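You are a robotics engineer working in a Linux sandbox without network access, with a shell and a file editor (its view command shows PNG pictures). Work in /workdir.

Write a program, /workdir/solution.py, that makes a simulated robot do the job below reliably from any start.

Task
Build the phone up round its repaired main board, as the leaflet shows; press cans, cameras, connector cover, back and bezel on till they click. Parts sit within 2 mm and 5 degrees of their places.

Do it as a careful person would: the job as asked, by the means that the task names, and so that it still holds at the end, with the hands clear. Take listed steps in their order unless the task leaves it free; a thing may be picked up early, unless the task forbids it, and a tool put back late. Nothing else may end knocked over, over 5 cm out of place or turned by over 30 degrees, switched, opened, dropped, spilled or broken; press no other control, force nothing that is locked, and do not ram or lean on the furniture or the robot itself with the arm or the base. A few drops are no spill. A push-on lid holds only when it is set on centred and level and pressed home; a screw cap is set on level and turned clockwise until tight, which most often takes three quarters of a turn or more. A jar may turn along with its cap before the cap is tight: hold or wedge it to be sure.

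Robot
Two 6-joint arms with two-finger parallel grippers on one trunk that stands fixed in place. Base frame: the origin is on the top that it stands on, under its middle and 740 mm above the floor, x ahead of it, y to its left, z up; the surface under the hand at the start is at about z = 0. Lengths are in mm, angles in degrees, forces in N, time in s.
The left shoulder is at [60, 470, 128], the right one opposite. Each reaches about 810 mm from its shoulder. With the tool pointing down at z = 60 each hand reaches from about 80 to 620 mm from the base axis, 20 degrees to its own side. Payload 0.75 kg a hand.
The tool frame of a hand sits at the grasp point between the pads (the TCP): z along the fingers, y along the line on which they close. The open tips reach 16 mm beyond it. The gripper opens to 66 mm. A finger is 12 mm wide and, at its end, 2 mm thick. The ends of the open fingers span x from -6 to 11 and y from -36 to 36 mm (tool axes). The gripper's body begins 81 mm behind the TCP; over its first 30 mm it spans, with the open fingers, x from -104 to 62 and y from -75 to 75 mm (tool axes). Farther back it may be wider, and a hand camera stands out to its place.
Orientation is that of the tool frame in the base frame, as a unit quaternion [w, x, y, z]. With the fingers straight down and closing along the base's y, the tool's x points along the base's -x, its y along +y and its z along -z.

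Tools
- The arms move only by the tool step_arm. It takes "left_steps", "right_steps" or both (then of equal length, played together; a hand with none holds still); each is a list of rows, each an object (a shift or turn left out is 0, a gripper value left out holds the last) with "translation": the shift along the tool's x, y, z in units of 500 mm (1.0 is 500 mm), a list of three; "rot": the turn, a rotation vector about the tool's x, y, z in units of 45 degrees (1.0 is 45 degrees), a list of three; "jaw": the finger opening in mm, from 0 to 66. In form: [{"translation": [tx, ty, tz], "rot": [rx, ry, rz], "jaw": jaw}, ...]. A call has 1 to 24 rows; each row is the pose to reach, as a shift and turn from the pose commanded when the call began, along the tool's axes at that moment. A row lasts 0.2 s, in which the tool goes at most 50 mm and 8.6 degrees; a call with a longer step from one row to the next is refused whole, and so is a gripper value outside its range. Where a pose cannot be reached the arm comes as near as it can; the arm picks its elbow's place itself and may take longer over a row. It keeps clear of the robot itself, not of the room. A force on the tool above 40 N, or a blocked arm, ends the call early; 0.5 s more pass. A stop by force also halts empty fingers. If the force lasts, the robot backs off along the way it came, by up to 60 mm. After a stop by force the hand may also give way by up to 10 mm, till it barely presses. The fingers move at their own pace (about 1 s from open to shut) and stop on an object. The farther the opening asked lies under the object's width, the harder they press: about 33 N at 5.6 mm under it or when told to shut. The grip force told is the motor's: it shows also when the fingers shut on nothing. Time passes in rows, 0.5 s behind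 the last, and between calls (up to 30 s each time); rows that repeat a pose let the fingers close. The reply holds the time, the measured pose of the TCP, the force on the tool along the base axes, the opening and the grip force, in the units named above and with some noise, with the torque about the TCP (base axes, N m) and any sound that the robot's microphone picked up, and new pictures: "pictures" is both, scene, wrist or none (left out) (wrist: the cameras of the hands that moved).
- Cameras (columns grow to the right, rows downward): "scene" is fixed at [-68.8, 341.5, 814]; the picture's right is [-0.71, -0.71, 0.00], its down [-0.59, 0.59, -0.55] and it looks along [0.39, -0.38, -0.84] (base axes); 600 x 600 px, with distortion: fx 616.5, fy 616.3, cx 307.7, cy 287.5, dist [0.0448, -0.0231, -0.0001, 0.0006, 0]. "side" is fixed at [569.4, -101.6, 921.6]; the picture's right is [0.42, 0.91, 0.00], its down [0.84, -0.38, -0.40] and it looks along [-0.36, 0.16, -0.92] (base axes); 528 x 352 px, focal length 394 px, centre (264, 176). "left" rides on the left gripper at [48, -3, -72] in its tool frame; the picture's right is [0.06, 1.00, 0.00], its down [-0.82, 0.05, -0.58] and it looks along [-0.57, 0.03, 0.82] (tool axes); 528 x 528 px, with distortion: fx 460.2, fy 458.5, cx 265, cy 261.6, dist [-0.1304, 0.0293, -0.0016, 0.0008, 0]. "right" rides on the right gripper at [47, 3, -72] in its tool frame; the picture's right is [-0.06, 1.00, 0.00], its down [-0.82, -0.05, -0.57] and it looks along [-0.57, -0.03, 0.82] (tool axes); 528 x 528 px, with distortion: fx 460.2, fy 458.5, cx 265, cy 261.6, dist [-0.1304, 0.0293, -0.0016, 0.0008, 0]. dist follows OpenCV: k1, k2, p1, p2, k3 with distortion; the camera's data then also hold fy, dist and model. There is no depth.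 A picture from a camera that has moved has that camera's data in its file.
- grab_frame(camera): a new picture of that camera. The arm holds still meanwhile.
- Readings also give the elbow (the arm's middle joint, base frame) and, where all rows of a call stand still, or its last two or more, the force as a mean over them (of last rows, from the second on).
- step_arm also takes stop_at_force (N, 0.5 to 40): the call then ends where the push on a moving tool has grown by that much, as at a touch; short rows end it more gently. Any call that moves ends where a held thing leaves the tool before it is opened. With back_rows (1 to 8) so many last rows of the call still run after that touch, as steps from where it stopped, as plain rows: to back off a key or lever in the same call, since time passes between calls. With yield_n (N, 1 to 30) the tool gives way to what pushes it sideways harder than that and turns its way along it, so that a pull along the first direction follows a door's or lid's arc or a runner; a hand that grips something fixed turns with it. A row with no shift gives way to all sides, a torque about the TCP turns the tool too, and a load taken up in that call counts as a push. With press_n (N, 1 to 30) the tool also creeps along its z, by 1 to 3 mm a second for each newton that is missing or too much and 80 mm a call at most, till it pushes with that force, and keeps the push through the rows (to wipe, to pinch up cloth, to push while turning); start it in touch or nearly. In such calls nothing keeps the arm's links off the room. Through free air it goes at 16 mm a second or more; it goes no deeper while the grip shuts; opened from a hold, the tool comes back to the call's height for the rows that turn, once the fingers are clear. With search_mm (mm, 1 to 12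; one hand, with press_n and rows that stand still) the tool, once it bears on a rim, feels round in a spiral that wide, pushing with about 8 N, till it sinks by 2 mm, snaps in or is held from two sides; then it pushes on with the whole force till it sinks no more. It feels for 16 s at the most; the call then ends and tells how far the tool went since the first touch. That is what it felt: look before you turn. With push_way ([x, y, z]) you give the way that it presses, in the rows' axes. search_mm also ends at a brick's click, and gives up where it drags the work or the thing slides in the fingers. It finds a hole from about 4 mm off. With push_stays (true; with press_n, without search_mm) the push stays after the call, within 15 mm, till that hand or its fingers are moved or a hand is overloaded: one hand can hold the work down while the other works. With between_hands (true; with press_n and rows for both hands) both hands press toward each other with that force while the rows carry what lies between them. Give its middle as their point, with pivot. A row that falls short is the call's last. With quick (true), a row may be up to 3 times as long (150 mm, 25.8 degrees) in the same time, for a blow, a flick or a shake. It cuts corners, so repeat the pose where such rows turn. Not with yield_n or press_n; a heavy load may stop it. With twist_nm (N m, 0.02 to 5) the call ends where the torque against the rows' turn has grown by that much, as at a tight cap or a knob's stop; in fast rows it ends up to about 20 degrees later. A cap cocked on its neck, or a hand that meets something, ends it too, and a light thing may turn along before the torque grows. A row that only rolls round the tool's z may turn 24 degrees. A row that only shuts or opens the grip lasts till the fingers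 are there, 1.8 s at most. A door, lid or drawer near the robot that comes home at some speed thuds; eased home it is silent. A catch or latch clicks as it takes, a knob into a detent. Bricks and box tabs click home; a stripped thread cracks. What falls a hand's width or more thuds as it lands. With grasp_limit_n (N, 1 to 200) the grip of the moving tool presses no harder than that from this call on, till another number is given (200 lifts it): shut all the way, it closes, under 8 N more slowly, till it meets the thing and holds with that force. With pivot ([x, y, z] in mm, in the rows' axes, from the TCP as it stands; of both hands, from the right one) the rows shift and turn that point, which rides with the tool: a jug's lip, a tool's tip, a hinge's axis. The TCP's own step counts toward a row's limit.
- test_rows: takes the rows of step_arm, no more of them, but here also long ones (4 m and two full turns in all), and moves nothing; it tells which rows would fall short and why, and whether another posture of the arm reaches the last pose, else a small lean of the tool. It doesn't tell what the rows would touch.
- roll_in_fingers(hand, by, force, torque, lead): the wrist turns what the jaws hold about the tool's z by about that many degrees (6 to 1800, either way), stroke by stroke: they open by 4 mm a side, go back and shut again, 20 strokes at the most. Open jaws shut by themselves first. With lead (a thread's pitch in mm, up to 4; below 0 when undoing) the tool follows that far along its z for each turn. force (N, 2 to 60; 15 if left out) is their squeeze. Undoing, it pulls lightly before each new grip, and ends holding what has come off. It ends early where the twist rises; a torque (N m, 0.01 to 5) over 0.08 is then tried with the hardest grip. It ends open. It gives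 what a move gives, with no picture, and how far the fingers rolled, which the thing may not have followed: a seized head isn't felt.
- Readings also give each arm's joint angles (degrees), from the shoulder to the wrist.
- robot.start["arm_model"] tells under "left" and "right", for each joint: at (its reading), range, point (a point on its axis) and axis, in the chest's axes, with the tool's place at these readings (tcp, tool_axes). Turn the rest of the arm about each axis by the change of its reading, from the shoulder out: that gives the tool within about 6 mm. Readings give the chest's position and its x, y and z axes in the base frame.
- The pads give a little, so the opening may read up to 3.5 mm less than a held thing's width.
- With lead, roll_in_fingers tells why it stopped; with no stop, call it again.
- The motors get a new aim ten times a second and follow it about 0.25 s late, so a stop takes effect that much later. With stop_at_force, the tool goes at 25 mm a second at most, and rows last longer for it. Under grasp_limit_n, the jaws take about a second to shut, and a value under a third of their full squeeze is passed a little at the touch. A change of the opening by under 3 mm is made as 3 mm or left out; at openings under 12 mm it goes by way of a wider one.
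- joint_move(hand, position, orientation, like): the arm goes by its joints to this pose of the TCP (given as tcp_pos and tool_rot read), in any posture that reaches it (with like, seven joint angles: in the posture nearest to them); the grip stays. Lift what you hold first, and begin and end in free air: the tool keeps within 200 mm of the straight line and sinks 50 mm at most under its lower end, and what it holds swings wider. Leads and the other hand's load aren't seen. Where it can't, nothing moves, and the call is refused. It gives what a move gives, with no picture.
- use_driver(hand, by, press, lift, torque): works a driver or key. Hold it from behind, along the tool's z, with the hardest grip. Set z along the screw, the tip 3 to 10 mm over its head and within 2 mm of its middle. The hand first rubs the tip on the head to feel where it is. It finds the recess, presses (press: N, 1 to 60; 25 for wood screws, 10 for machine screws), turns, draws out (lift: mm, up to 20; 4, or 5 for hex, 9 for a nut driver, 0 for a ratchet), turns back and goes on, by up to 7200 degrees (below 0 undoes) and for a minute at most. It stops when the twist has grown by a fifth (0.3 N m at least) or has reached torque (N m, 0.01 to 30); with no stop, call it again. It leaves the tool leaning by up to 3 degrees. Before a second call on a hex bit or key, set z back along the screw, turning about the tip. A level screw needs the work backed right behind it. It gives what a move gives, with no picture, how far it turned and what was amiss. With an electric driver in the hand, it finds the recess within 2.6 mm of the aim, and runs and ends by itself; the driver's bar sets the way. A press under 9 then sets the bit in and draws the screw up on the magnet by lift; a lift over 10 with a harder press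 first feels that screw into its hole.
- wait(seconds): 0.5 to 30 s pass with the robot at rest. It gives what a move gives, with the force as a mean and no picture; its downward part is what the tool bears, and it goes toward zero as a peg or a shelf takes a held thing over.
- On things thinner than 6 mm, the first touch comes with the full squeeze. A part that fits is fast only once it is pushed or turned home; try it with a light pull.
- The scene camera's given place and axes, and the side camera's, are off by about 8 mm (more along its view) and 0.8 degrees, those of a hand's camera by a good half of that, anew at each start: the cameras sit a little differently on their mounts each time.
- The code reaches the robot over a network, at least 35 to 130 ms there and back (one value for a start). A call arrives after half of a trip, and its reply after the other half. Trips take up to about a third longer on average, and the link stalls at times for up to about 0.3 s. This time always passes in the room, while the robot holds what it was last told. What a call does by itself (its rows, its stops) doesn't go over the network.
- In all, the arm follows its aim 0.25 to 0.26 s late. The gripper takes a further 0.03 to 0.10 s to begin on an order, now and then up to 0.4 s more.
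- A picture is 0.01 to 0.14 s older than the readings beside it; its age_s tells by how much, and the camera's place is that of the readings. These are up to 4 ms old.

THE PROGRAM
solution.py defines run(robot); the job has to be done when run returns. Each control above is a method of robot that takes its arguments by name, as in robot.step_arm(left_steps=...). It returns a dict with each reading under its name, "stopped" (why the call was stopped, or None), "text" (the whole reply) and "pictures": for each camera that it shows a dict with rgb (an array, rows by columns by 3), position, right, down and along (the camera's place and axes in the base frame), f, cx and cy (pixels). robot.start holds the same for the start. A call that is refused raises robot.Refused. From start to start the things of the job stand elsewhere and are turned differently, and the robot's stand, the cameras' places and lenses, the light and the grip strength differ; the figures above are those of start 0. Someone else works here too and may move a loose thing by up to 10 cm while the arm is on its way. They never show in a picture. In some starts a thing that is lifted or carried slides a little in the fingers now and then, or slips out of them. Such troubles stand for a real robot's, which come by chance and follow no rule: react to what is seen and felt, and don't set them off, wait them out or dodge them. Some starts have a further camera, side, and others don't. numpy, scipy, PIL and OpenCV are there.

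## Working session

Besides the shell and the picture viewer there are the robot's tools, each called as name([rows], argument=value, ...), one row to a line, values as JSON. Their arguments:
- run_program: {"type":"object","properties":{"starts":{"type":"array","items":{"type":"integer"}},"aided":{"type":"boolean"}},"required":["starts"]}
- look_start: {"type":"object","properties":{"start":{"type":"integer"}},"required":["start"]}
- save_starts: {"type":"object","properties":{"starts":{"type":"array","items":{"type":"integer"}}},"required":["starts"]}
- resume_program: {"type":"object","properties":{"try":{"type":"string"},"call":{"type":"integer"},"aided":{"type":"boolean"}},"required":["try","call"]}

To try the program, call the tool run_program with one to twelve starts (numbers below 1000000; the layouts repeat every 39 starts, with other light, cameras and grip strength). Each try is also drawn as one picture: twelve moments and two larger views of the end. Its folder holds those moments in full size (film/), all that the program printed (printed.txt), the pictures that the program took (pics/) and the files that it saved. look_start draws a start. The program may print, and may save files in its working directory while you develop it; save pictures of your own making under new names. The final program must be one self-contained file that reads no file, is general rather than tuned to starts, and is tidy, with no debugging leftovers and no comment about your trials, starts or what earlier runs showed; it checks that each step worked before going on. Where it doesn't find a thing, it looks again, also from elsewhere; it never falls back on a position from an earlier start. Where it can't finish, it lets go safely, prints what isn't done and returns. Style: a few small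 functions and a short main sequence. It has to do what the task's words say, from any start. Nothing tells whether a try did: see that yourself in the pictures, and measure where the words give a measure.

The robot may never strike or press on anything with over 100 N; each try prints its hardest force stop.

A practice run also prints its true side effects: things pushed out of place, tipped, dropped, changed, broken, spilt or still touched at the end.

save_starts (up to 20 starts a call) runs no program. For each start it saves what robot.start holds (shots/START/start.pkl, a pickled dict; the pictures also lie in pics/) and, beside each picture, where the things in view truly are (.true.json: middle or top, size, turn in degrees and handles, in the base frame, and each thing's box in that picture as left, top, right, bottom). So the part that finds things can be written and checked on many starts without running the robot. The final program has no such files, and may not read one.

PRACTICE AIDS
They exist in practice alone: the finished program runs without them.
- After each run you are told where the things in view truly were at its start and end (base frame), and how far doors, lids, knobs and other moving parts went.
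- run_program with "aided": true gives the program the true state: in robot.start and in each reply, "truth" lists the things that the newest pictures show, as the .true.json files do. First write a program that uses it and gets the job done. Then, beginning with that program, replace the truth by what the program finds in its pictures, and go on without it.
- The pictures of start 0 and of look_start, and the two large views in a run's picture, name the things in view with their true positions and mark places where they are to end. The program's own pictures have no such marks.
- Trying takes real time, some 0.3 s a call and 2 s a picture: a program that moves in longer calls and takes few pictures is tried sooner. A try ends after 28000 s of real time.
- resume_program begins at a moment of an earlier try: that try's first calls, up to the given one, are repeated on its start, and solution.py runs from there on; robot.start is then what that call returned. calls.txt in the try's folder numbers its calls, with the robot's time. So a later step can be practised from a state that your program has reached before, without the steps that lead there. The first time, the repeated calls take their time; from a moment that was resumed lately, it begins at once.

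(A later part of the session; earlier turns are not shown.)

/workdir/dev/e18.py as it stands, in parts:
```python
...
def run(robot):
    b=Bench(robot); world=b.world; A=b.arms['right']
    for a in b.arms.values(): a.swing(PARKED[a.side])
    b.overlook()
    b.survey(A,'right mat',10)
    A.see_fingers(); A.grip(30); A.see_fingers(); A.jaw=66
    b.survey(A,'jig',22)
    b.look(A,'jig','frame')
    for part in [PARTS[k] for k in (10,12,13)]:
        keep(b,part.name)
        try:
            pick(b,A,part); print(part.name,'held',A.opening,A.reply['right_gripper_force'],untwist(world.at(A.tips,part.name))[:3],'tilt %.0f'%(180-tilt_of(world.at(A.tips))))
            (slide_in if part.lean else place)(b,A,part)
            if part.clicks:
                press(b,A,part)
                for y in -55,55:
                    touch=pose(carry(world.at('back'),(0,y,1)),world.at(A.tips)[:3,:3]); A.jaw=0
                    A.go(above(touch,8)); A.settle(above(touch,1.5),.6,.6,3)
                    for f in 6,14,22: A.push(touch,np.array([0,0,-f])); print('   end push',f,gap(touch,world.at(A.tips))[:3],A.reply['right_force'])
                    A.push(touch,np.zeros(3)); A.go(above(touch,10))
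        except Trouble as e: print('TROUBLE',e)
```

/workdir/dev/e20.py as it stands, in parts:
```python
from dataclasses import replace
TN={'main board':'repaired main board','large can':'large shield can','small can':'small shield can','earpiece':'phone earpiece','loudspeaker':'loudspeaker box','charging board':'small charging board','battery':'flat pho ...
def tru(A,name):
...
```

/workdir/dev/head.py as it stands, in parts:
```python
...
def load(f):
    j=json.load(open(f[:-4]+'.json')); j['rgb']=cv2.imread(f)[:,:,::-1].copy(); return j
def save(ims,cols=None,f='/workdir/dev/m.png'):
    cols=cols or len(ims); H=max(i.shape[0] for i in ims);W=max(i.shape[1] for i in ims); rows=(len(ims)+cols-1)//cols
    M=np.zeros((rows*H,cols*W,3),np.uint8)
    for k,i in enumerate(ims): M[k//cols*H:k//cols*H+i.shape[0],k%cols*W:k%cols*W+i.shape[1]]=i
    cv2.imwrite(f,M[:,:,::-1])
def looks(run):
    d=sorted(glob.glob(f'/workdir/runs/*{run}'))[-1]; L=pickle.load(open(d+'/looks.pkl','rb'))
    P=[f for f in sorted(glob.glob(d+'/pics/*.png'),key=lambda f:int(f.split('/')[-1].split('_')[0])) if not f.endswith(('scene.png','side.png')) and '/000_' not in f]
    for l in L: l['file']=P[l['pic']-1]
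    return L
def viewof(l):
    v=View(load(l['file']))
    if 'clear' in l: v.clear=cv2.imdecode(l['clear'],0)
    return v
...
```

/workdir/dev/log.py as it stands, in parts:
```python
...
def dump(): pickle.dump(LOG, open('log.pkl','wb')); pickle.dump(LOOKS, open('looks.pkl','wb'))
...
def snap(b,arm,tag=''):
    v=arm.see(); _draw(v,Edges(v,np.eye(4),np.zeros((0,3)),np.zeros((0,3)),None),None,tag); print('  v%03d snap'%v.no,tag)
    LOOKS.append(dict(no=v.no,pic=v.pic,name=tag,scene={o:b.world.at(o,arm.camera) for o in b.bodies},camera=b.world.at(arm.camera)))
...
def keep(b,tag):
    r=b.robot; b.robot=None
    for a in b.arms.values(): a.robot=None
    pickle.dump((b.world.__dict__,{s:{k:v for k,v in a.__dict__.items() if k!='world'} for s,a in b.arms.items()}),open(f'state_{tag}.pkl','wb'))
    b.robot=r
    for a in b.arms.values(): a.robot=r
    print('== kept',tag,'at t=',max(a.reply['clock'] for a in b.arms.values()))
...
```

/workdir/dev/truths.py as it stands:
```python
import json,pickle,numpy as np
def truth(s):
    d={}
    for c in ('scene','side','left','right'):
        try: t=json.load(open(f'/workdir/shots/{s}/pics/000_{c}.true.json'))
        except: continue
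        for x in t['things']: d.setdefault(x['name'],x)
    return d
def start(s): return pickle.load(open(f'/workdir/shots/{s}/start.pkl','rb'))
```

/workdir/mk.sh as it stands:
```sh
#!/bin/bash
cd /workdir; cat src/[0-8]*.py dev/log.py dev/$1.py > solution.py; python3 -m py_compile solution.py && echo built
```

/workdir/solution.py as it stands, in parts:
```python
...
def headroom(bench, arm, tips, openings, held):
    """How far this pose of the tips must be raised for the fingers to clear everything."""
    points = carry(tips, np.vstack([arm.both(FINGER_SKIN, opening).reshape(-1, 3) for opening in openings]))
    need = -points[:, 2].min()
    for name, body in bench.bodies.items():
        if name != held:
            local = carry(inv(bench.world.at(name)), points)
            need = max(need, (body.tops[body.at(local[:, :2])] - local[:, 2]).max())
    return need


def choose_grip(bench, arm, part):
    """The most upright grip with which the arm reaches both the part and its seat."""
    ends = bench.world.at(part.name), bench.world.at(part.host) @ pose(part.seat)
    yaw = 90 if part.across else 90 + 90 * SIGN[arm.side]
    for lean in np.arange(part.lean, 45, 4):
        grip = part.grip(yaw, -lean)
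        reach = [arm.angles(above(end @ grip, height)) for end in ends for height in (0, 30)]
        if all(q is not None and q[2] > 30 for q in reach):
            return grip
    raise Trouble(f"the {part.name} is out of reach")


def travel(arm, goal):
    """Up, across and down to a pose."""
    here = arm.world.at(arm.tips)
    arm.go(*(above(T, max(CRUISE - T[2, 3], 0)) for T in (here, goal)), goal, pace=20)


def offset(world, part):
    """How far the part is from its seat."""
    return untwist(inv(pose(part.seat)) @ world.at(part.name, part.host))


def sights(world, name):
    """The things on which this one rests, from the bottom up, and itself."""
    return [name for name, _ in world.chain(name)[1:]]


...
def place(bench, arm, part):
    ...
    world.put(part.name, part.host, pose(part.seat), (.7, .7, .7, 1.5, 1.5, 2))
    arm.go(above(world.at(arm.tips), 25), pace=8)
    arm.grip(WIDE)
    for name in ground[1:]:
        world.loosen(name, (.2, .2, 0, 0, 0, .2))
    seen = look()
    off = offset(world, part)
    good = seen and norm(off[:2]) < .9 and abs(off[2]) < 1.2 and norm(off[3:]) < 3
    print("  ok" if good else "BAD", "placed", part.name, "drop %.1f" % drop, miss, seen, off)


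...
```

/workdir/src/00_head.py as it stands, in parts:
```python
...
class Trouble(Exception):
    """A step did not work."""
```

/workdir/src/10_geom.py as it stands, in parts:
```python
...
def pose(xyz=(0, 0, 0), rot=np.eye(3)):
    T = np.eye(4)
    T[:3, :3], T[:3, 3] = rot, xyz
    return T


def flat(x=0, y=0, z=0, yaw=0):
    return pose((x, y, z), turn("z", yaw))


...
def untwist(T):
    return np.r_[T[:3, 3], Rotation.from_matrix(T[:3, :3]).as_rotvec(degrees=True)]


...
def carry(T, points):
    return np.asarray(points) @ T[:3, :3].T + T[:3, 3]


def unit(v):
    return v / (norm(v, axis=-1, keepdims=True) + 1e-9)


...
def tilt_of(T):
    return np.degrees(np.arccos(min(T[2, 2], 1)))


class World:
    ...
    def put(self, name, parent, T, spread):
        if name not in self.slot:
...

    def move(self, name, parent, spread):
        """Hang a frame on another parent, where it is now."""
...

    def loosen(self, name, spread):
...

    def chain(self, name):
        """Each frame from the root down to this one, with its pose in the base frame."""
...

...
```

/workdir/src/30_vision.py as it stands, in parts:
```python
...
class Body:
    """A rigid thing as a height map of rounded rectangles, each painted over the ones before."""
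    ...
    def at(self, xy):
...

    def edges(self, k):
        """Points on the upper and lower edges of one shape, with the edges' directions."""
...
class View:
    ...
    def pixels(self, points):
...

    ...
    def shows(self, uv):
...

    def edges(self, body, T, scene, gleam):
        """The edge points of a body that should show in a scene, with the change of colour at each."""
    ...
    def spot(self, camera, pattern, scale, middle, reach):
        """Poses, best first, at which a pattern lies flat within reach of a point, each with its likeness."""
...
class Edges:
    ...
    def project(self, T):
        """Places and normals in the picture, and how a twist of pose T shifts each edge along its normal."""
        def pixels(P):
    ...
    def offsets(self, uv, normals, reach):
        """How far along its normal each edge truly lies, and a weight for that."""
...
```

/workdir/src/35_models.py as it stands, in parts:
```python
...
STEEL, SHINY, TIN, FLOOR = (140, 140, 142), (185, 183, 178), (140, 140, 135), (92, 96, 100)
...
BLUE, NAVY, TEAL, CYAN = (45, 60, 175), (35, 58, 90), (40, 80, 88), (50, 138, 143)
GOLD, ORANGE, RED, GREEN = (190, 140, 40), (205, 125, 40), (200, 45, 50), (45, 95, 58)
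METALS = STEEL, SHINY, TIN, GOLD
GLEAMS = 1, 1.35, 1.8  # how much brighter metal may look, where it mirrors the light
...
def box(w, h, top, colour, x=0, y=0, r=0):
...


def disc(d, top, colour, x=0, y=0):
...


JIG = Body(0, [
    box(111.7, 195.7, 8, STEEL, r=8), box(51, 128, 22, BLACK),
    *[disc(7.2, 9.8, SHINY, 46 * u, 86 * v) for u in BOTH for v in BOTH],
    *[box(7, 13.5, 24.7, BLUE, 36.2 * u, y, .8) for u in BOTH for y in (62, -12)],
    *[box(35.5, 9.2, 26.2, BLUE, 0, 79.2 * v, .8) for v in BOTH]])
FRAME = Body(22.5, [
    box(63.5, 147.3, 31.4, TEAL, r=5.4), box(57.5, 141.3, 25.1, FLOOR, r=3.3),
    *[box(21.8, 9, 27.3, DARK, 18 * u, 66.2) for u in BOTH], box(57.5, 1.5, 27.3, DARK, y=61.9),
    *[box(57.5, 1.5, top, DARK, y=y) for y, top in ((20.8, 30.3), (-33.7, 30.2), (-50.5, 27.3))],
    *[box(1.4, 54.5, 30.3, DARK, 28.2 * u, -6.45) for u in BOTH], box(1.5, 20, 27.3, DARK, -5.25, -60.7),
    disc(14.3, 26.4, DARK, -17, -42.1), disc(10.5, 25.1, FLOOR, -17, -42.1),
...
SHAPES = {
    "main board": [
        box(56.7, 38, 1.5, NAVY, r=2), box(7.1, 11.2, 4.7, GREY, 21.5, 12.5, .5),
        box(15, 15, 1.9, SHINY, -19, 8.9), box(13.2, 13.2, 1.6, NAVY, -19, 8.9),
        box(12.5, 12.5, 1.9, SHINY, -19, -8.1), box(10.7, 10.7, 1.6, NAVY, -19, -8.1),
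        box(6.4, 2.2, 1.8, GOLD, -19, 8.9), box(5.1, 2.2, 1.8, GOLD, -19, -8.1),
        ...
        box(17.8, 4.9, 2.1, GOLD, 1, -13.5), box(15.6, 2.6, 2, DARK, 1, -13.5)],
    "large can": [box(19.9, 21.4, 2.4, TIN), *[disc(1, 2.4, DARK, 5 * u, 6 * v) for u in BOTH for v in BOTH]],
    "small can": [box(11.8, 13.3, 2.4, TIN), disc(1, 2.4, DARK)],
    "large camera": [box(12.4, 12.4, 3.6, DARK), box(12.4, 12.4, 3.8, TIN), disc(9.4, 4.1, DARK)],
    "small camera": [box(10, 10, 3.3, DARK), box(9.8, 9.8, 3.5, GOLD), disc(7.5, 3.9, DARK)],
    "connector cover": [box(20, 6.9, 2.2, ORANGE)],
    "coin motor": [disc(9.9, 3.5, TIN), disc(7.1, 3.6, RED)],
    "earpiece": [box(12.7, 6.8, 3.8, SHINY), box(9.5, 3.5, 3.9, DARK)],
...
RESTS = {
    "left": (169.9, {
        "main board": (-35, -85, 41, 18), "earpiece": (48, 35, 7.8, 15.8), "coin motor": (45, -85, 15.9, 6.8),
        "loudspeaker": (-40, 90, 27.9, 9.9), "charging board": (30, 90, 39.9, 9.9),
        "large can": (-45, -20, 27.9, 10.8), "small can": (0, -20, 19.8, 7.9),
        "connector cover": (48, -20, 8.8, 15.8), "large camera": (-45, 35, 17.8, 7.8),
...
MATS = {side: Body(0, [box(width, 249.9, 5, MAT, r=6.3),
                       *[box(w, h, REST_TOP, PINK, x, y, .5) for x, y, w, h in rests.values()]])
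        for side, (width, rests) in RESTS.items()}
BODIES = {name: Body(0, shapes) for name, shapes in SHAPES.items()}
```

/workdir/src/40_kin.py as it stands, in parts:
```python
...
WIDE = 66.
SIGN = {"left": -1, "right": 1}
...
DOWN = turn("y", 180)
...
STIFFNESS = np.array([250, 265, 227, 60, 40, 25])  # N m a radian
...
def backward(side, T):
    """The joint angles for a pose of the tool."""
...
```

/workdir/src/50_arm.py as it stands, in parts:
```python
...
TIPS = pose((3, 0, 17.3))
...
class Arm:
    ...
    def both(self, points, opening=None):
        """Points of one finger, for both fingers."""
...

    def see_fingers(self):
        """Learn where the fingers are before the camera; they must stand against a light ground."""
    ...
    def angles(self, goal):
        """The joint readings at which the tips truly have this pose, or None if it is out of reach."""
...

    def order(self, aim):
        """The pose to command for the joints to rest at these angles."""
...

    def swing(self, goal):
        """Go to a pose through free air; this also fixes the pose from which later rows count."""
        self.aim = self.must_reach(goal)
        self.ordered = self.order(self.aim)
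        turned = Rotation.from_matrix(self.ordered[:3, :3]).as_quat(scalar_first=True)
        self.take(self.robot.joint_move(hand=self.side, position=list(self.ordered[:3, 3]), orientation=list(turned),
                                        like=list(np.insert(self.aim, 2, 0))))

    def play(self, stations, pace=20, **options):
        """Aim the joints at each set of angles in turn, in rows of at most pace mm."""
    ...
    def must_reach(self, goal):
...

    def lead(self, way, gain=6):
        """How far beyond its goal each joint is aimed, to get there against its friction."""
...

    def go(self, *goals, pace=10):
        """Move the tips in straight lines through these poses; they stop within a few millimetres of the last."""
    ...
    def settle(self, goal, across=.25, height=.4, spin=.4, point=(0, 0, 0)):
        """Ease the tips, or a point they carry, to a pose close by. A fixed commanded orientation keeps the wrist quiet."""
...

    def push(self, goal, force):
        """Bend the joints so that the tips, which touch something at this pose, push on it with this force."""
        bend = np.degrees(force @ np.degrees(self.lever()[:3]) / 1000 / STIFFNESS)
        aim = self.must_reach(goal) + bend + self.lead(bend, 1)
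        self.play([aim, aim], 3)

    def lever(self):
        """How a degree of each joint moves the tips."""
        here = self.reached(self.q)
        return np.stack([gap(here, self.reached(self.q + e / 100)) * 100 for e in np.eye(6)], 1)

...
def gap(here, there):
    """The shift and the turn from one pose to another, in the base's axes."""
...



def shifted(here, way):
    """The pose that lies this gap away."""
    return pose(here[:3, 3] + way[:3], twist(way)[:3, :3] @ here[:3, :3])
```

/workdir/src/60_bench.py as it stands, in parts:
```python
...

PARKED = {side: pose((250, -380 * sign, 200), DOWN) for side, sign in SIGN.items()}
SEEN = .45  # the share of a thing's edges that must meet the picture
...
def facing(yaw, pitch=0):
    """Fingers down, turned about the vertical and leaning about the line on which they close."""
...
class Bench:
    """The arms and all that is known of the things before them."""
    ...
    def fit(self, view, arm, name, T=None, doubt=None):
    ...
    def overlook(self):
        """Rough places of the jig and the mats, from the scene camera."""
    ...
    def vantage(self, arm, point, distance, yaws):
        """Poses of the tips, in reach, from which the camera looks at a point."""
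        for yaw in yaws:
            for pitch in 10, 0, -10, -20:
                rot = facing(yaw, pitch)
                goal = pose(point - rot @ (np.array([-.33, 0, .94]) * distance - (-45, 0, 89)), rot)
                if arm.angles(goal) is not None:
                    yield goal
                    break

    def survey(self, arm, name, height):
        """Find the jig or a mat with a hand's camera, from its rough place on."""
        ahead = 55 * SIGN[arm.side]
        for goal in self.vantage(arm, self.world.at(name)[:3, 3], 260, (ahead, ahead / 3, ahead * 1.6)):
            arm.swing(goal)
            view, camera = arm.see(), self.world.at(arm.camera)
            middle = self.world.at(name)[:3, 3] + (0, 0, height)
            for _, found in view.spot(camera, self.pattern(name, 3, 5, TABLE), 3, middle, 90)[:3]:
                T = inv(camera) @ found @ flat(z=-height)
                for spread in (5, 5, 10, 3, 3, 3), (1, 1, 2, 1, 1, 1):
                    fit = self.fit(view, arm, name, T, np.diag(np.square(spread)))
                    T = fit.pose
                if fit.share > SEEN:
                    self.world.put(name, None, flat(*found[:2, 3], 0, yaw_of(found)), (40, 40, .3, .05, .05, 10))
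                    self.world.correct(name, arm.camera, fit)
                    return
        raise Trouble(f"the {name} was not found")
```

```bash
cd /workdir; python - <<'E'
import re
p='src/35_models.py'; s=open(p).read()
s=s.replace('box(19.9, 21.4, 2.4, TIN)','box(19.9, 22, 2.4, TIN)').replace('box(11.8, 13.3, 2.4, TIN)','box(11.8, 14, 2.4, TIN)').replace('disc(9.9, 3.5, TIN)','disc(9.7, 3.5, TIN)')
s=s.replace('(45, 95, 58)','(85, 130, 95)')
s=s.replace('BODIES = {name: Body(0, shapes) for name, shapes in SHAPES.items()}','''# Sides of tin mirror the ground, so that only the top of such a part shows.
BODIES = {name: Body(shapes[0][5] - .3 if name.endswith(("can", "motor")) else 0, shapes)
          for name, shapes in SHAPES.items()}''')
open(p,'w').write(s)
E
cat > dev/t.py <<'E'
exec(open('/workdir/dev/head.py').read())
ims=[]
ALL=dict(jig=JIG,frame=FRAME,**{s+' mat':m for s,m in MATS.items()},**BODIES)
for name in 'large can','small can':
  for run in '026_start10','026_start31','026_start14':
    L=[l for l in looks(run) if l['name']==name and 'doubt' in l]
    for l in (L[0],L[2]):
        v=viewof(l)
        sc=[(ALL[n],T) for n,T in l['scene'].items()]; es=[v.edges(BODIES[name],l['scene'][name],sc,g) for g in GLEAMS]
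        fs=[e.fit(l['scene'][name],L[0]['doubt']) for e in es]; k=int(np.nanargmax([f.share for f in fs])); e=es[k]; f=fs[k]
        print(name,run,[(len(e.points),round(f.share,2)) for e,f in zip(es,fs)],f.move)
        uv,n,_=e.project(f.pose); d,w=e.offsets(uv,n,2.5)
        c=v.pixels(f.pose[:3,3]); r=70 if name[0]=='l' else 50; s=150/r
        M=np.array([[s,0,150-s*c[0]],[0,s,150-s*c[1]]]); im=cv2.warpAffine(load(l['file'])['rgb'],M,(300,300),flags=cv2.INTER_CUBIC)
        for p,dd,ww in zip(uv,d,w):
            q=(M@np.r_[p,1]).round().astype(int); col=(0,255,0) if ww>.1 and abs(dd)<.6 else (255,255,0) if ww>.1 and abs(dd)<1.2 else (255,0,0)
            cv2.rectangle(im,tuple(q),tuple(q+1),col,-1)
        ims.append(im[::-1,::-1])
save(ims,4)
E
python dev/t.py
```

```text
large can 026_start10 [(120, np.float64(0.57)), (62, np.float64(0.49)), (150, np.float64(0.48))] [-0.01  0.44 -0.04  0.    0.05 -0.14]
large can 026_start10 [(120, np.float64(0.59)), (62, np.float64(0.47)), (150, np.float64(0.37))] [ 0.02 -0.34 -0.05 -0.01  0.07  0.01]
large can 026_start31 [(120, np.float64(0.63)), (62, np.float64(0.53)), (150, np.float64(0.42))] [-0.04  0.28 -0.03 -0.    0.04 -0.29]
large can 026_start31 [(120, np.float64(0.63)), (62, np.float64(0.51)), (150, np.float64(0.33))] [ 0.06  0.14 -0.04 -0.01  0.05 -0.1 ]
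large can 026_start14 [(120, np.float64(0.6)), (62, np.float64(0.64)), (150, np.float64(0.57))] [ 0.09 -0.16 -0.    0.    0.02  0.15]
large can 026_start14 [(120, np.float64(0.66)), (62, np.float64(0.84)), (150, np.float64(0.54))] [ 0.02 -0.04 -0.03  0.    0.1  -0.2 ]
small can 026_start10 [(58, np.float64(0.61)), (32, np.float64(0.44)), (82, np.float64(0.52))] [ 0.06  0.43 -0.   -0.    0.    0.02]
small can 026_start10 [(60, np.float64(0.62)), (30, np.float64(0.36)), (82, np.float64(0.48))] [-1.03  0.2  -0.01 -0.    0.   -0.1 ]
small can 026_start31 [(60, np.float64(0.62)), (30, np.float64(0.43)), (82, np.float64(0.48))] [ 0.07  0.32 -0.01 -0.01  0.02 -0.18]
small can 026_start31 [(66, np.float64(0.65)), (24, np.float64(0.47)), (82, np.float64(0.4))] [-1.59  0.28 -0.01 -0.    0.   -0.94]
small can 026_start14 [(58, np.float64(0.65)), (32, np.float64(0.59)), (82, np.float64(0.52))] [-0.06 -0.13  0.   -0.01 -0.02 -0.03]
small can 026_start14 [(59, np.float64(0.61)), (31, np.float64(0.76)), (82, np.float64(0.5))] [ 0.2  -0.02 -0.01 -0.    0.03  0.34]
```

View /workdir/dev/m.png

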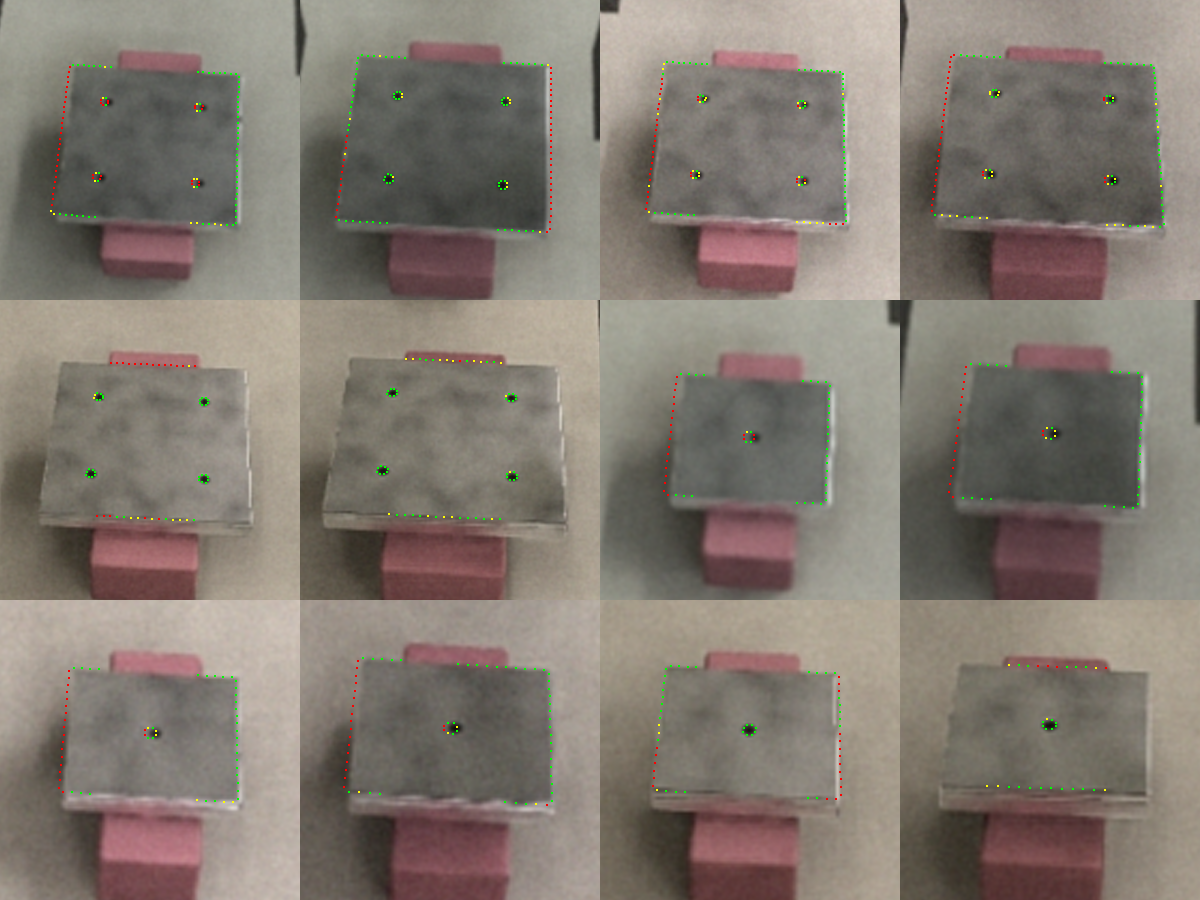

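```bash
cd /workdir; cp -r src src_v1; python - <<'E'
p='src/50_arm.py'; s=open(p).read()
old=s[s.index('    def push(self, goal, force):'):s.index('    def lever(self):')]
new='''    def push(self, q, force):
        """Bend the joints so that the tips, which touch something at these readings, push on it with this force."""
        bend = np.degrees(force @ np.degrees(self.lever()[:3]) / 1000 / STIFFNESS)
        self.play([q + bend + self.lead(bend, 1)] * 2, 3)

    def withdraw(self):
        """Rise clear of the work, whatever came before."""
        here = self.world.at(self.tips)
        inward = unit(np.array([60, -470 * SIGN[self.side]]) - here[:2, 3])
        clear = flat(*inward * 15, max(80 - here[2, 3], 0)) @ here
        self.play([self.q + backward(self.side, goal @ inv(TIPS)) - backward(self.side, here @ inv(TIPS))
                   for goal in (flat(z=min(20, (clear - here)[2, 3])) @ here, clear)], 8)
        self.swing(self.aim)

'''
s=s.replace(old,new)
s=s.replace('''    def swing(self, goal):
        """Go to a pose through free air; this also fixes the pose from which later rows count."""
        self.aim = self.must_reach(goal)
        self.ordered = self.order(self.aim)
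''','''    def swing(self, aim):
        """Go to these joint angles through free air; this also fixes the pose from which later rows count."""
        self.aim, self.ordered = aim, self.order(aim)
''')
s=s.replace('\n\n\n\ndef shifted','\n\n\ndef shifted')
open(p,'w').write(s)
p='src/60_bench.py'; s=open(p).read()
s=s.replace('''        """Poses of the tips, in reach, from which the camera looks at a point."""''','''        """Joint angles at which the camera looks at a point."""''')
s=s.replace('''                goal = pose(point - rot @ (np.array([-.33, 0, .94]) * distance - (-45, 0, 89)), rot)
                if arm.angles(goal) is not None:
                    yield goal
''','''                q = arm.angles(pose(point - rot @ (np.array([-.33, 0, .94]) * distance - (-45, 0, 89)), rot))
                if q is not None:
                    yield q
''')
s=s.replace('''        for goal in self.vantage(arm, self.world.at(name)[:3, 3], 260, (ahead, ahead / 3, ahead * 1.6)):
            arm.swing(goal)
''','''        for q in self.vantage(arm, self.world.at(name)[:3, 3], 260, (ahead, ahead / 3, ahead * 1.6)):
            arm.swing(q)
''')
s=s.replace("PARKED = {side: pose((250, -380 * sign, 200), DOWN) for side, sign in SIGN.items()}","PARKED = backward(\"left\", pose((250, 380, 217), DOWN))")
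open(p,'w').write(s)
E
sed -i 's/\n\n\n\ndef sag/\n\n\ndef sag/' src/40_kin.py
cat > src/70_parts.py <<'E'


# ---------------------------------------------------------------- picking and placing


@dataclass
class Part:
    name: str
    host: str
    seat: tuple  # where its underside belongs on the host
    across: bool = False  # the fingers close along its x, else along its y
    clicks: bool = False
    hold: tuple = (0, 0)
    depth: float = 4  # how far below its top the fingers reach
    lean: float = 0  # the least that the fingers lean outward

    @property
    def side(self):
        return "left" if self.name in RESTS["left"][1] else "right"


PARTS = [
    Part("main board", "frame", (0, 41.3, 25.1)),
    Part("large can", "main board", (1, 5, 1.5), clicks=True),
    Part("small can", "main board", (20, -4, 1.5), clicks=True),
    Part("large camera", "main board", (-19, 8.9, 1.6), clicks=True),
    Part("small camera", "main board", (-19, -8.1, 1.6), clicks=True),
    Part("connector cover", "main board", (1, -13.5, 1.5), across=True, clicks=True),
    Part("coin motor", "frame", (-17, -42.1, 25.1)),
    Part("earpiece", "frame", (0, 66.8, 25.1), across=True, hold=(0, -1)),
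    Part("charging board", "frame", (12.1, -61, 25.1)),
    Part("loudspeaker", "frame", (-17.4, -61, 25.1)),
    Part("battery", "frame", (0, -6.4, 25.1)),
    Part("coil plate", "battery", (0, 0, 4.1)),
    Part("SIM carrier", "frame", (19.3, -42.2, 25.1), hold=(14.3, 0), depth=5.7, lean=20),
    Part("back", "frame", (0, 0, 31.2), across=True, clicks=True),
    Part("bezel", "back", (-19, 41.8, 1), across=True, clicks=True)]
CRUISE = 44
FINGER_SKIN = np.array([(x, y, -h) for h in (0, .7, 1.5, 3, 5, 8)
                        for x in np.linspace(-5.3 - .37 * h, 5.2 + .2 * h, 12)
                        for y in np.linspace(.1 * h - .2, 1.9 + .445 * h, 4)])


def above(T, height):
    return flat(z=height) @ T


def grip_on(body, hold, depth, yaw, lean):
    """The tips' pose on a body, with the middle of what they touch at the hold."""
    rot = facing(yaw, -lean)
    downhill = rot[:, 0] * (-1 if rot[2, 0] > 0 else 1)
    touch = min(10, depth / (1e-6 - downhill[2]))
    return pose((*(hold - downhill[:2] * (5 - touch / 2)), body.tops[1] - depth - 5 * downhill[2]), rot)


def width_in(body, grip):
    return body.shapes[0][2 + np.abs(grip[:2, 1]).argmax()]


def headroom(bench, arm, tips, openings, held):
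    """How far this pose of the tips must be raised for the fingers to clear everything."""
    points = carry(tips, np.vstack([arm.both(FINGER_SKIN, opening).reshape(-1, 3) for opening in openings]))
    need = -points[:, 2].min()
    for name, body in bench.bodies.items():
        if name != held:
            local = carry(inv(bench.world.at(name)), points)
            need = max(need, (body.tops[body.at(local[:, :2])] - local[:, 2]).max())
    return need


def reaches(arm, *goals):
    """Whether the tips can go to these poses and rise from them, with the elbow still bent."""
    return all(q is not None and q[2] > 30 for q in (arm.angles(above(T, h)) for T in goals for h in (0, 30)))


def choose_grip(bench, arm, part):
    """The most upright grip with which the arm reaches both the part and its seat."""
    yaw = 90 if part.across else 90 + 90 * SIGN[arm.side]
    for lean in np.arange(part.lean, 45, 4):
        grip = grip_on(BODIES[part.name], part.hold, part.depth, yaw, lean)
        if reaches(arm, bench.world.at(part.name) @ grip, bench.world.at(part.host) @ pose(part.seat) @ grip):
            return grip
    raise Trouble(f"the {part.name} is out of reach")


def travel(arm, goal):
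    """Up, across and down to a pose."""
    here = arm.world.at(arm.tips)
    arm.go(*(above(T, max(CRUISE - T[2, 3], 0)) for T in (here, goal)), goal, pace=20)


def offset(world, part):
    """How far the part is from its seat."""
    return untwist(inv(pose(part.seat)) @ world.at(part.name, part.host))


def sights(world, name):
    """The things on which this one rests, from the bottom up, and itself."""
    return [name for name, _ in world.chain(name)[1:]]


def pick(bench, arm, name, grip):
    world, width = bench.world, width_in(bench.bodies[name], grip)
    ground = sights(world, name)

    def goal(height=0):
        return above(world.at(name) @ grip, height)
    arm.jaw = min(width + 9, WIDE)
    travel(arm, goal(30))
    world.loosen(name, (1.5, 1.5, 0, 0, 0, 2.5))
    if not bench.look(arm, *ground):
        raise Trouble(f"the {name} is not where it was")
    arm.go(goal(9))
    bench.look(arm, *ground)
    arm.settle(goal(), .6, .4, 1)
    bench.look(arm, *ground)
    for _ in range(3):
        arm.settle(goal(), .4, .25, 1)
        arm.grip(0, 6, grasp_limit_n=10)
        miss = gap(world.at(arm.tips), goal())
        world.loosen(name, (.6, .6, .05, .3, .3, 1.5))
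        bench.look(arm, *ground)
        if abs(miss[2]) < 1 and norm(miss[:2]) < 1.5 and abs(arm.opening - width) < 2.2:
            break
        print("  regrip", name, miss, arm.opening)
        arm.grip(width + 5)
    else:
        raise Trouble(f"the {name} was not gripped")
    world.move(name, arm.tips, (.1, .1, .1, .5, .5, .3))
    arm.go(above(world.at(arm.tips), 28), pace=8)
    bench.look(arm, *ground)
    print("  ok held", name, arm.opening, untwist(world.at(arm.tips, name))[:3], 'tilt %.0f' % (180 - tilt_of(world.at(arm.tips))))


def place(bench, arm, name, host, seat):
    world = bench.world
    ground = sights(world, host)

    def goal(height=0):
        return above(world.at(host) @ seat @ world.at(arm.tips, name), height)

    def look():
        return bench.look(arm, *ground, name)

    def drop():
        return max(headroom(bench, arm, goal(), (loose - 3, loose), name) + .5, 1.2)
    loose = arm.opening + 3.3
    travel(arm, goal(drop() + 16))
    for below in ground[1:]:
        world.loosen(below, (.2, .2, 0, 0, 0, .2))
    look()
    arm.go(goal(drop() + 7))
    look()
    arm.settle(goal(drop() + 1), .6, 1)
    look()
    arm.settle(goal(drop()))
    look()
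    arm.settle(goal(drop()))
    miss, fall, held = gap(world.at(arm.tips), goal(drop())), drop(), untwist(world.at(arm.tips, name))[:3]
    arm.grip(loose)
    world.put(name, host, seat, (.7, .7, .7, 1.5, 1.5, 2))
    arm.go(above(world.at(arm.tips), 25), pace=8)
    arm.grip(WIDE)
    for below in ground[1:]:
        world.loosen(below, (.2, .2, 0, 0, 0, .2))
    seen = look()
    off = untwist(inv(seat) @ world.at(name, host))
    good = seen and norm(off[:2]) < .9 and abs(off[2]) < 1.2 and norm(off[3:]) < 3
    print("  ok" if good else "BAD", "placed", name, "drop %.1f" % fall, held, miss, seen, off)


def press(bench, arm, part):
    world = bench.world
    rot = world.at(arm.tips)[:3, :3]
    corner = rot[:, 0] * (-5 if rot[2, 0] > 0 else 5) * min(abs(rot[2, 0]) * 20, 1)
    top = carry(world.at(part.name), (0, 0, BODIES[part.name].tops.max()))
    touch, heard = pose(top - corner, rot), arm.clicks
    arm.jaw = 0
    arm.go(above(touch, 7))
    arm.settle(above(touch, 1.5), .4, .5, 2)
    arm.settle(above(touch, -.6), .5, .4, 9)
    q = arm.q
    try:
        for force in 4, 8, 12, 16, 20, 24, 28, 32:
            arm.push(q, np.array([0, 0, -force]))
            drift = gap(touch, world.at(arm.tips))[:3]
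            print("  v push", force, drift, arm.reply[arm.side + "_force"])
            if arm.clicks > heard:
                break
        arm.push(q, np.zeros(3))
    except Trouble as trouble:
        print("  press", trouble)
    arm.go(above(touch, 25), pace=8)
    arm.grip(WIDE)
    ground = sights(world, part.name)
    for name in ground[1:]:
        world.loosen(name, (.3, .3, .7 * (name == part.name), 0, 0, .5))
    seen = bench.look(arm, *ground)
    print("  ok" if arm.clicks > heard else "BAD", "pressed", part.name, force, drift, seen, offset(world, part))


WALL = 31.75


def slide_in(bench, arm, part):
    world = bench.world
    ground = "jig", "frame", part.name

    def goal(out, up):
        return world.at("frame") @ flat(out, 0, up) @ pose(part.seat) @ world.at(arm.tips, part.name)

    def nose():
        return carry(world.at(part.name, arm.tips), (-12.6, 0, 0))
    travel(arm, goal(35, 20))
    world.loosen("frame", (.2, .2, 0, 0, 0, .2))
    bench.look(arm, *ground)
    arm.go(goal(33, 4))
    bench.look(arm, *ground)
    for out, up in (30, 1), (27.5, .9), (26, .9), (24.5, .8), (23, .6), (22, .3), (20.5, .2), (18.5, .2), (16, .2), (13.5, .2), (11, .2), (8.5, .2), (6.5, .2), (4.7, .2):
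        ok = arm.settle(goal(out, up), .4, .3, .8 if out > 27 else 9, nose())
        world.loosen(part.name, (.05, .05, .05, .1, .3, .1))
        if out < 25:
            world.loosen("frame", (.1, .1, .05, .05, .05, .1))
        seen = bench.look(arm, *ground[:3 if out > 12 else 2])
        print("  v sim" if ok and seen else "BAD sim", out, ok, seen, offset(world, part), arm.reply["right_force"])
    arm.grip(arm.opening + 6)
    world.move(part.name, "frame", (.3, .2, .1, .3, .3, .5))
    tips = world.at(arm.tips, "frame")
    arm.go(world.at("frame") @ flat(8) @ tips)
    seen = bench.look(arm, *ground)
    print("  ok sim out", seen, offset(world, part))
    arm.grip(0, 5)

    def touch(out):
        return world.at("frame") @ pose((WALL + out + 5, -42.2, 23.5), tips[:3, :3])
    for out in 7, 5, 3, 1.5, .3:
        ok = arm.settle(touch(out), .5, .6, 9)
    arm.push(arm.must_reach(touch(0)), world.at("frame")[:3, 0] * -2)
    print("  ok sim", seen, gap(touch(0), world.at(arm.tips))[:3])
    arm.go(touch(8), above(touch(12), 12))
    arm.grip(WIDE)
    world.put(part.name, "frame", pose(part.seat), (.5, .3, .2, .3, .3, .5))
    world.loosen("frame", (.3, .3, 0, 0, 0, .3))
    bench.look(arm, "jig", "frame")
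E
python - <<'E'
import pickle
print({k:pickle.load(open(f'/workdir/shots/{k}/start.pkl','rb'))['left_tcp_pos'][0] for k in range(39)})
E
```

```text
{0: 362.4, 1: 289.7, 2: 308.5, 3: 340.7, 4: 376.6, 5: 295.8, 6: 347.5, 7: 317.8, 8: 397.2, 9: 317.3, 10: 280.2, 11: 293.4, 12: 368.2, 13: 269.6, 14: 295.0, 15: 335.2, 16: 335.8, 17: 285.6, 18: 276.6, 19: 320.9, 20: 317.1, 21: 308.9, 22: 366.9, 23: 327.2, 24: 325.5, 25: 278.9, 26: 339.2, 27: 289.3, 28: 334.8, 29: 303.7, 30: 314.3, 31: 370.7, 32: 293.8, 33: 316.9, 34: 277.4, 35: 349.9, 36: 316.3, 37: 354.6, 38: 303.2}
```

```bash
cd /workdir; cat > dev/e21.py <<'E'
TN={'main board':'repaired main board','large can':'large shield can','small can':'small shield can','earpiece':'phone earpiece','loudspeaker':'loudspeaker box','charging board':'small charging board','battery':'flat phone battery','coil plate':'charging coil plate','SIM carrier':'sim card carrier','back':'teal phone back','bezel':'camera bezel'}
def tru(A,name):
    for t in A.reply.get('truth',[]):
        if t['name']==TN.get(name,name): return t
def views(b,A,name,spot,EV,kind,rng):
    world=b.world; world.put(name,None,flat(0,0,-100),np.ones(6)); A.jaw=WIDE; A.withdraw(); T=None; ev=dict(name=name,at=spot,kind=kind,pics=[])
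    ahead=55*SIGN[A.side]
    for k,dist in enumerate((200,200,140)):
        p=np.r_[spot[:2]+rng.normal(size=2)*25,8] if k<2 or not T else np.array(T['centre'])
        for q in list(b.vantage(A,p,dist,np.roll([ahead,ahead/3,ahead*1.6,0],-k)))[:1]:
            A.swing(q)
            if k<2: b.look(A,'jig',A.side+' mat')
            snap(b,A,'lost '+name); T=tru(A,name) or T; ev['pics'].append(len(LOOKS)-1)
    ev['truth']=T; EV.append(ev); pickle.dump(EV,open('ev.pkl','wb')); dump()
    print('LOST',kind,name,spot.round(),[(T or {}).get(k) for k in ('centre','tilt')])
    if T and T.get('tilt',0)<5: world.put(name,None,flat(*T['centre'][:2],T['centre'][2]-b.bodies[name].tops.max()/2,T['yaw']),np.ones(6))
@quiet
def run(robot):
    drops=round(robot.start['left_tcp_pos'][0],1) in (308.5,376.6,347.5,397.2,293.4)
    b=Bench(robot); world=b.world; rng=np.random.default_rng(int(robot.start['left_tcp_pos'][0]*10)); EV=[]
    for a in b.arms.values(): a.swing(PARKED)
    b.overlook()
    for side,A in b.arms.items():
        b.survey(A,side+' mat',10)
        A.see_fingers(); A.grip(30); A.see_fingers(); A.jaw=66
        b.survey(A,'jig',22)
        b.look(A,'jig','frame')
        for part in PARTS:
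            if part.side!=side: continue
            keep(b,part.name)
            try:
                if drops:
                    if world.parent[part.host] is None and part.host!='jig': part=Part(part.name,'frame',(0,0 if part.name=='coil plate' else 40,27),part.across)
                    grip=choose_grip(b,A,part); pick(b,A,part.name,grip)
                    here=world.at(A.tips); far=world.at(part.host)@pose(part.seat)@grip; far[2,3]=CRUISE
                    A.go(shifted(here,gap(here,far)*rng.uniform(.05,1)),pace=20); spot=world.at(part.name)[:3,3]; A.grip(A.opening+8)
                    views(b,A,part.name,spot,EV,'drop',rng); continue
                pick(b,A,part.name,choose_grip(b,A,part))
                if part.lean: slide_in(b,A,part)
                else: place(b,A,part.name,part.host,pose(part.seat))
                if part.clicks: press(b,A,part)
                if 'stops so far' in A.reply['text']: A.withdraw()
            except Trouble as e:
                print('TROUBLE',part.name,'t=%.0f'%A.reply['clock'],str(e)[-60:],world.at(A.tips)[:3,3])
                if 'left the tool' in str(e):
                    views(b,A,part.name,world.at(A.tips)[:3,3],EV,'slip',rng)
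                    if part.name in('main board','battery','back'): world.put(part.name,part.host,pose(part.seat),np.ones(6))
                else:
                    snap(b,A,'trouble')
                    if world.parent[part.name]==A.tips: world.put(part.name,None,flat(0,0,-100),np.ones(6))
                    A.jaw=A.opening+5 if A.opening<60 else 66; A.withdraw(); A.grip(WIDE); snap(b,A,'trouble')
        A.withdraw(); A.swing(PARKED)
E
./mk.sh e21; python -c "import solution"
```

```text
built
```

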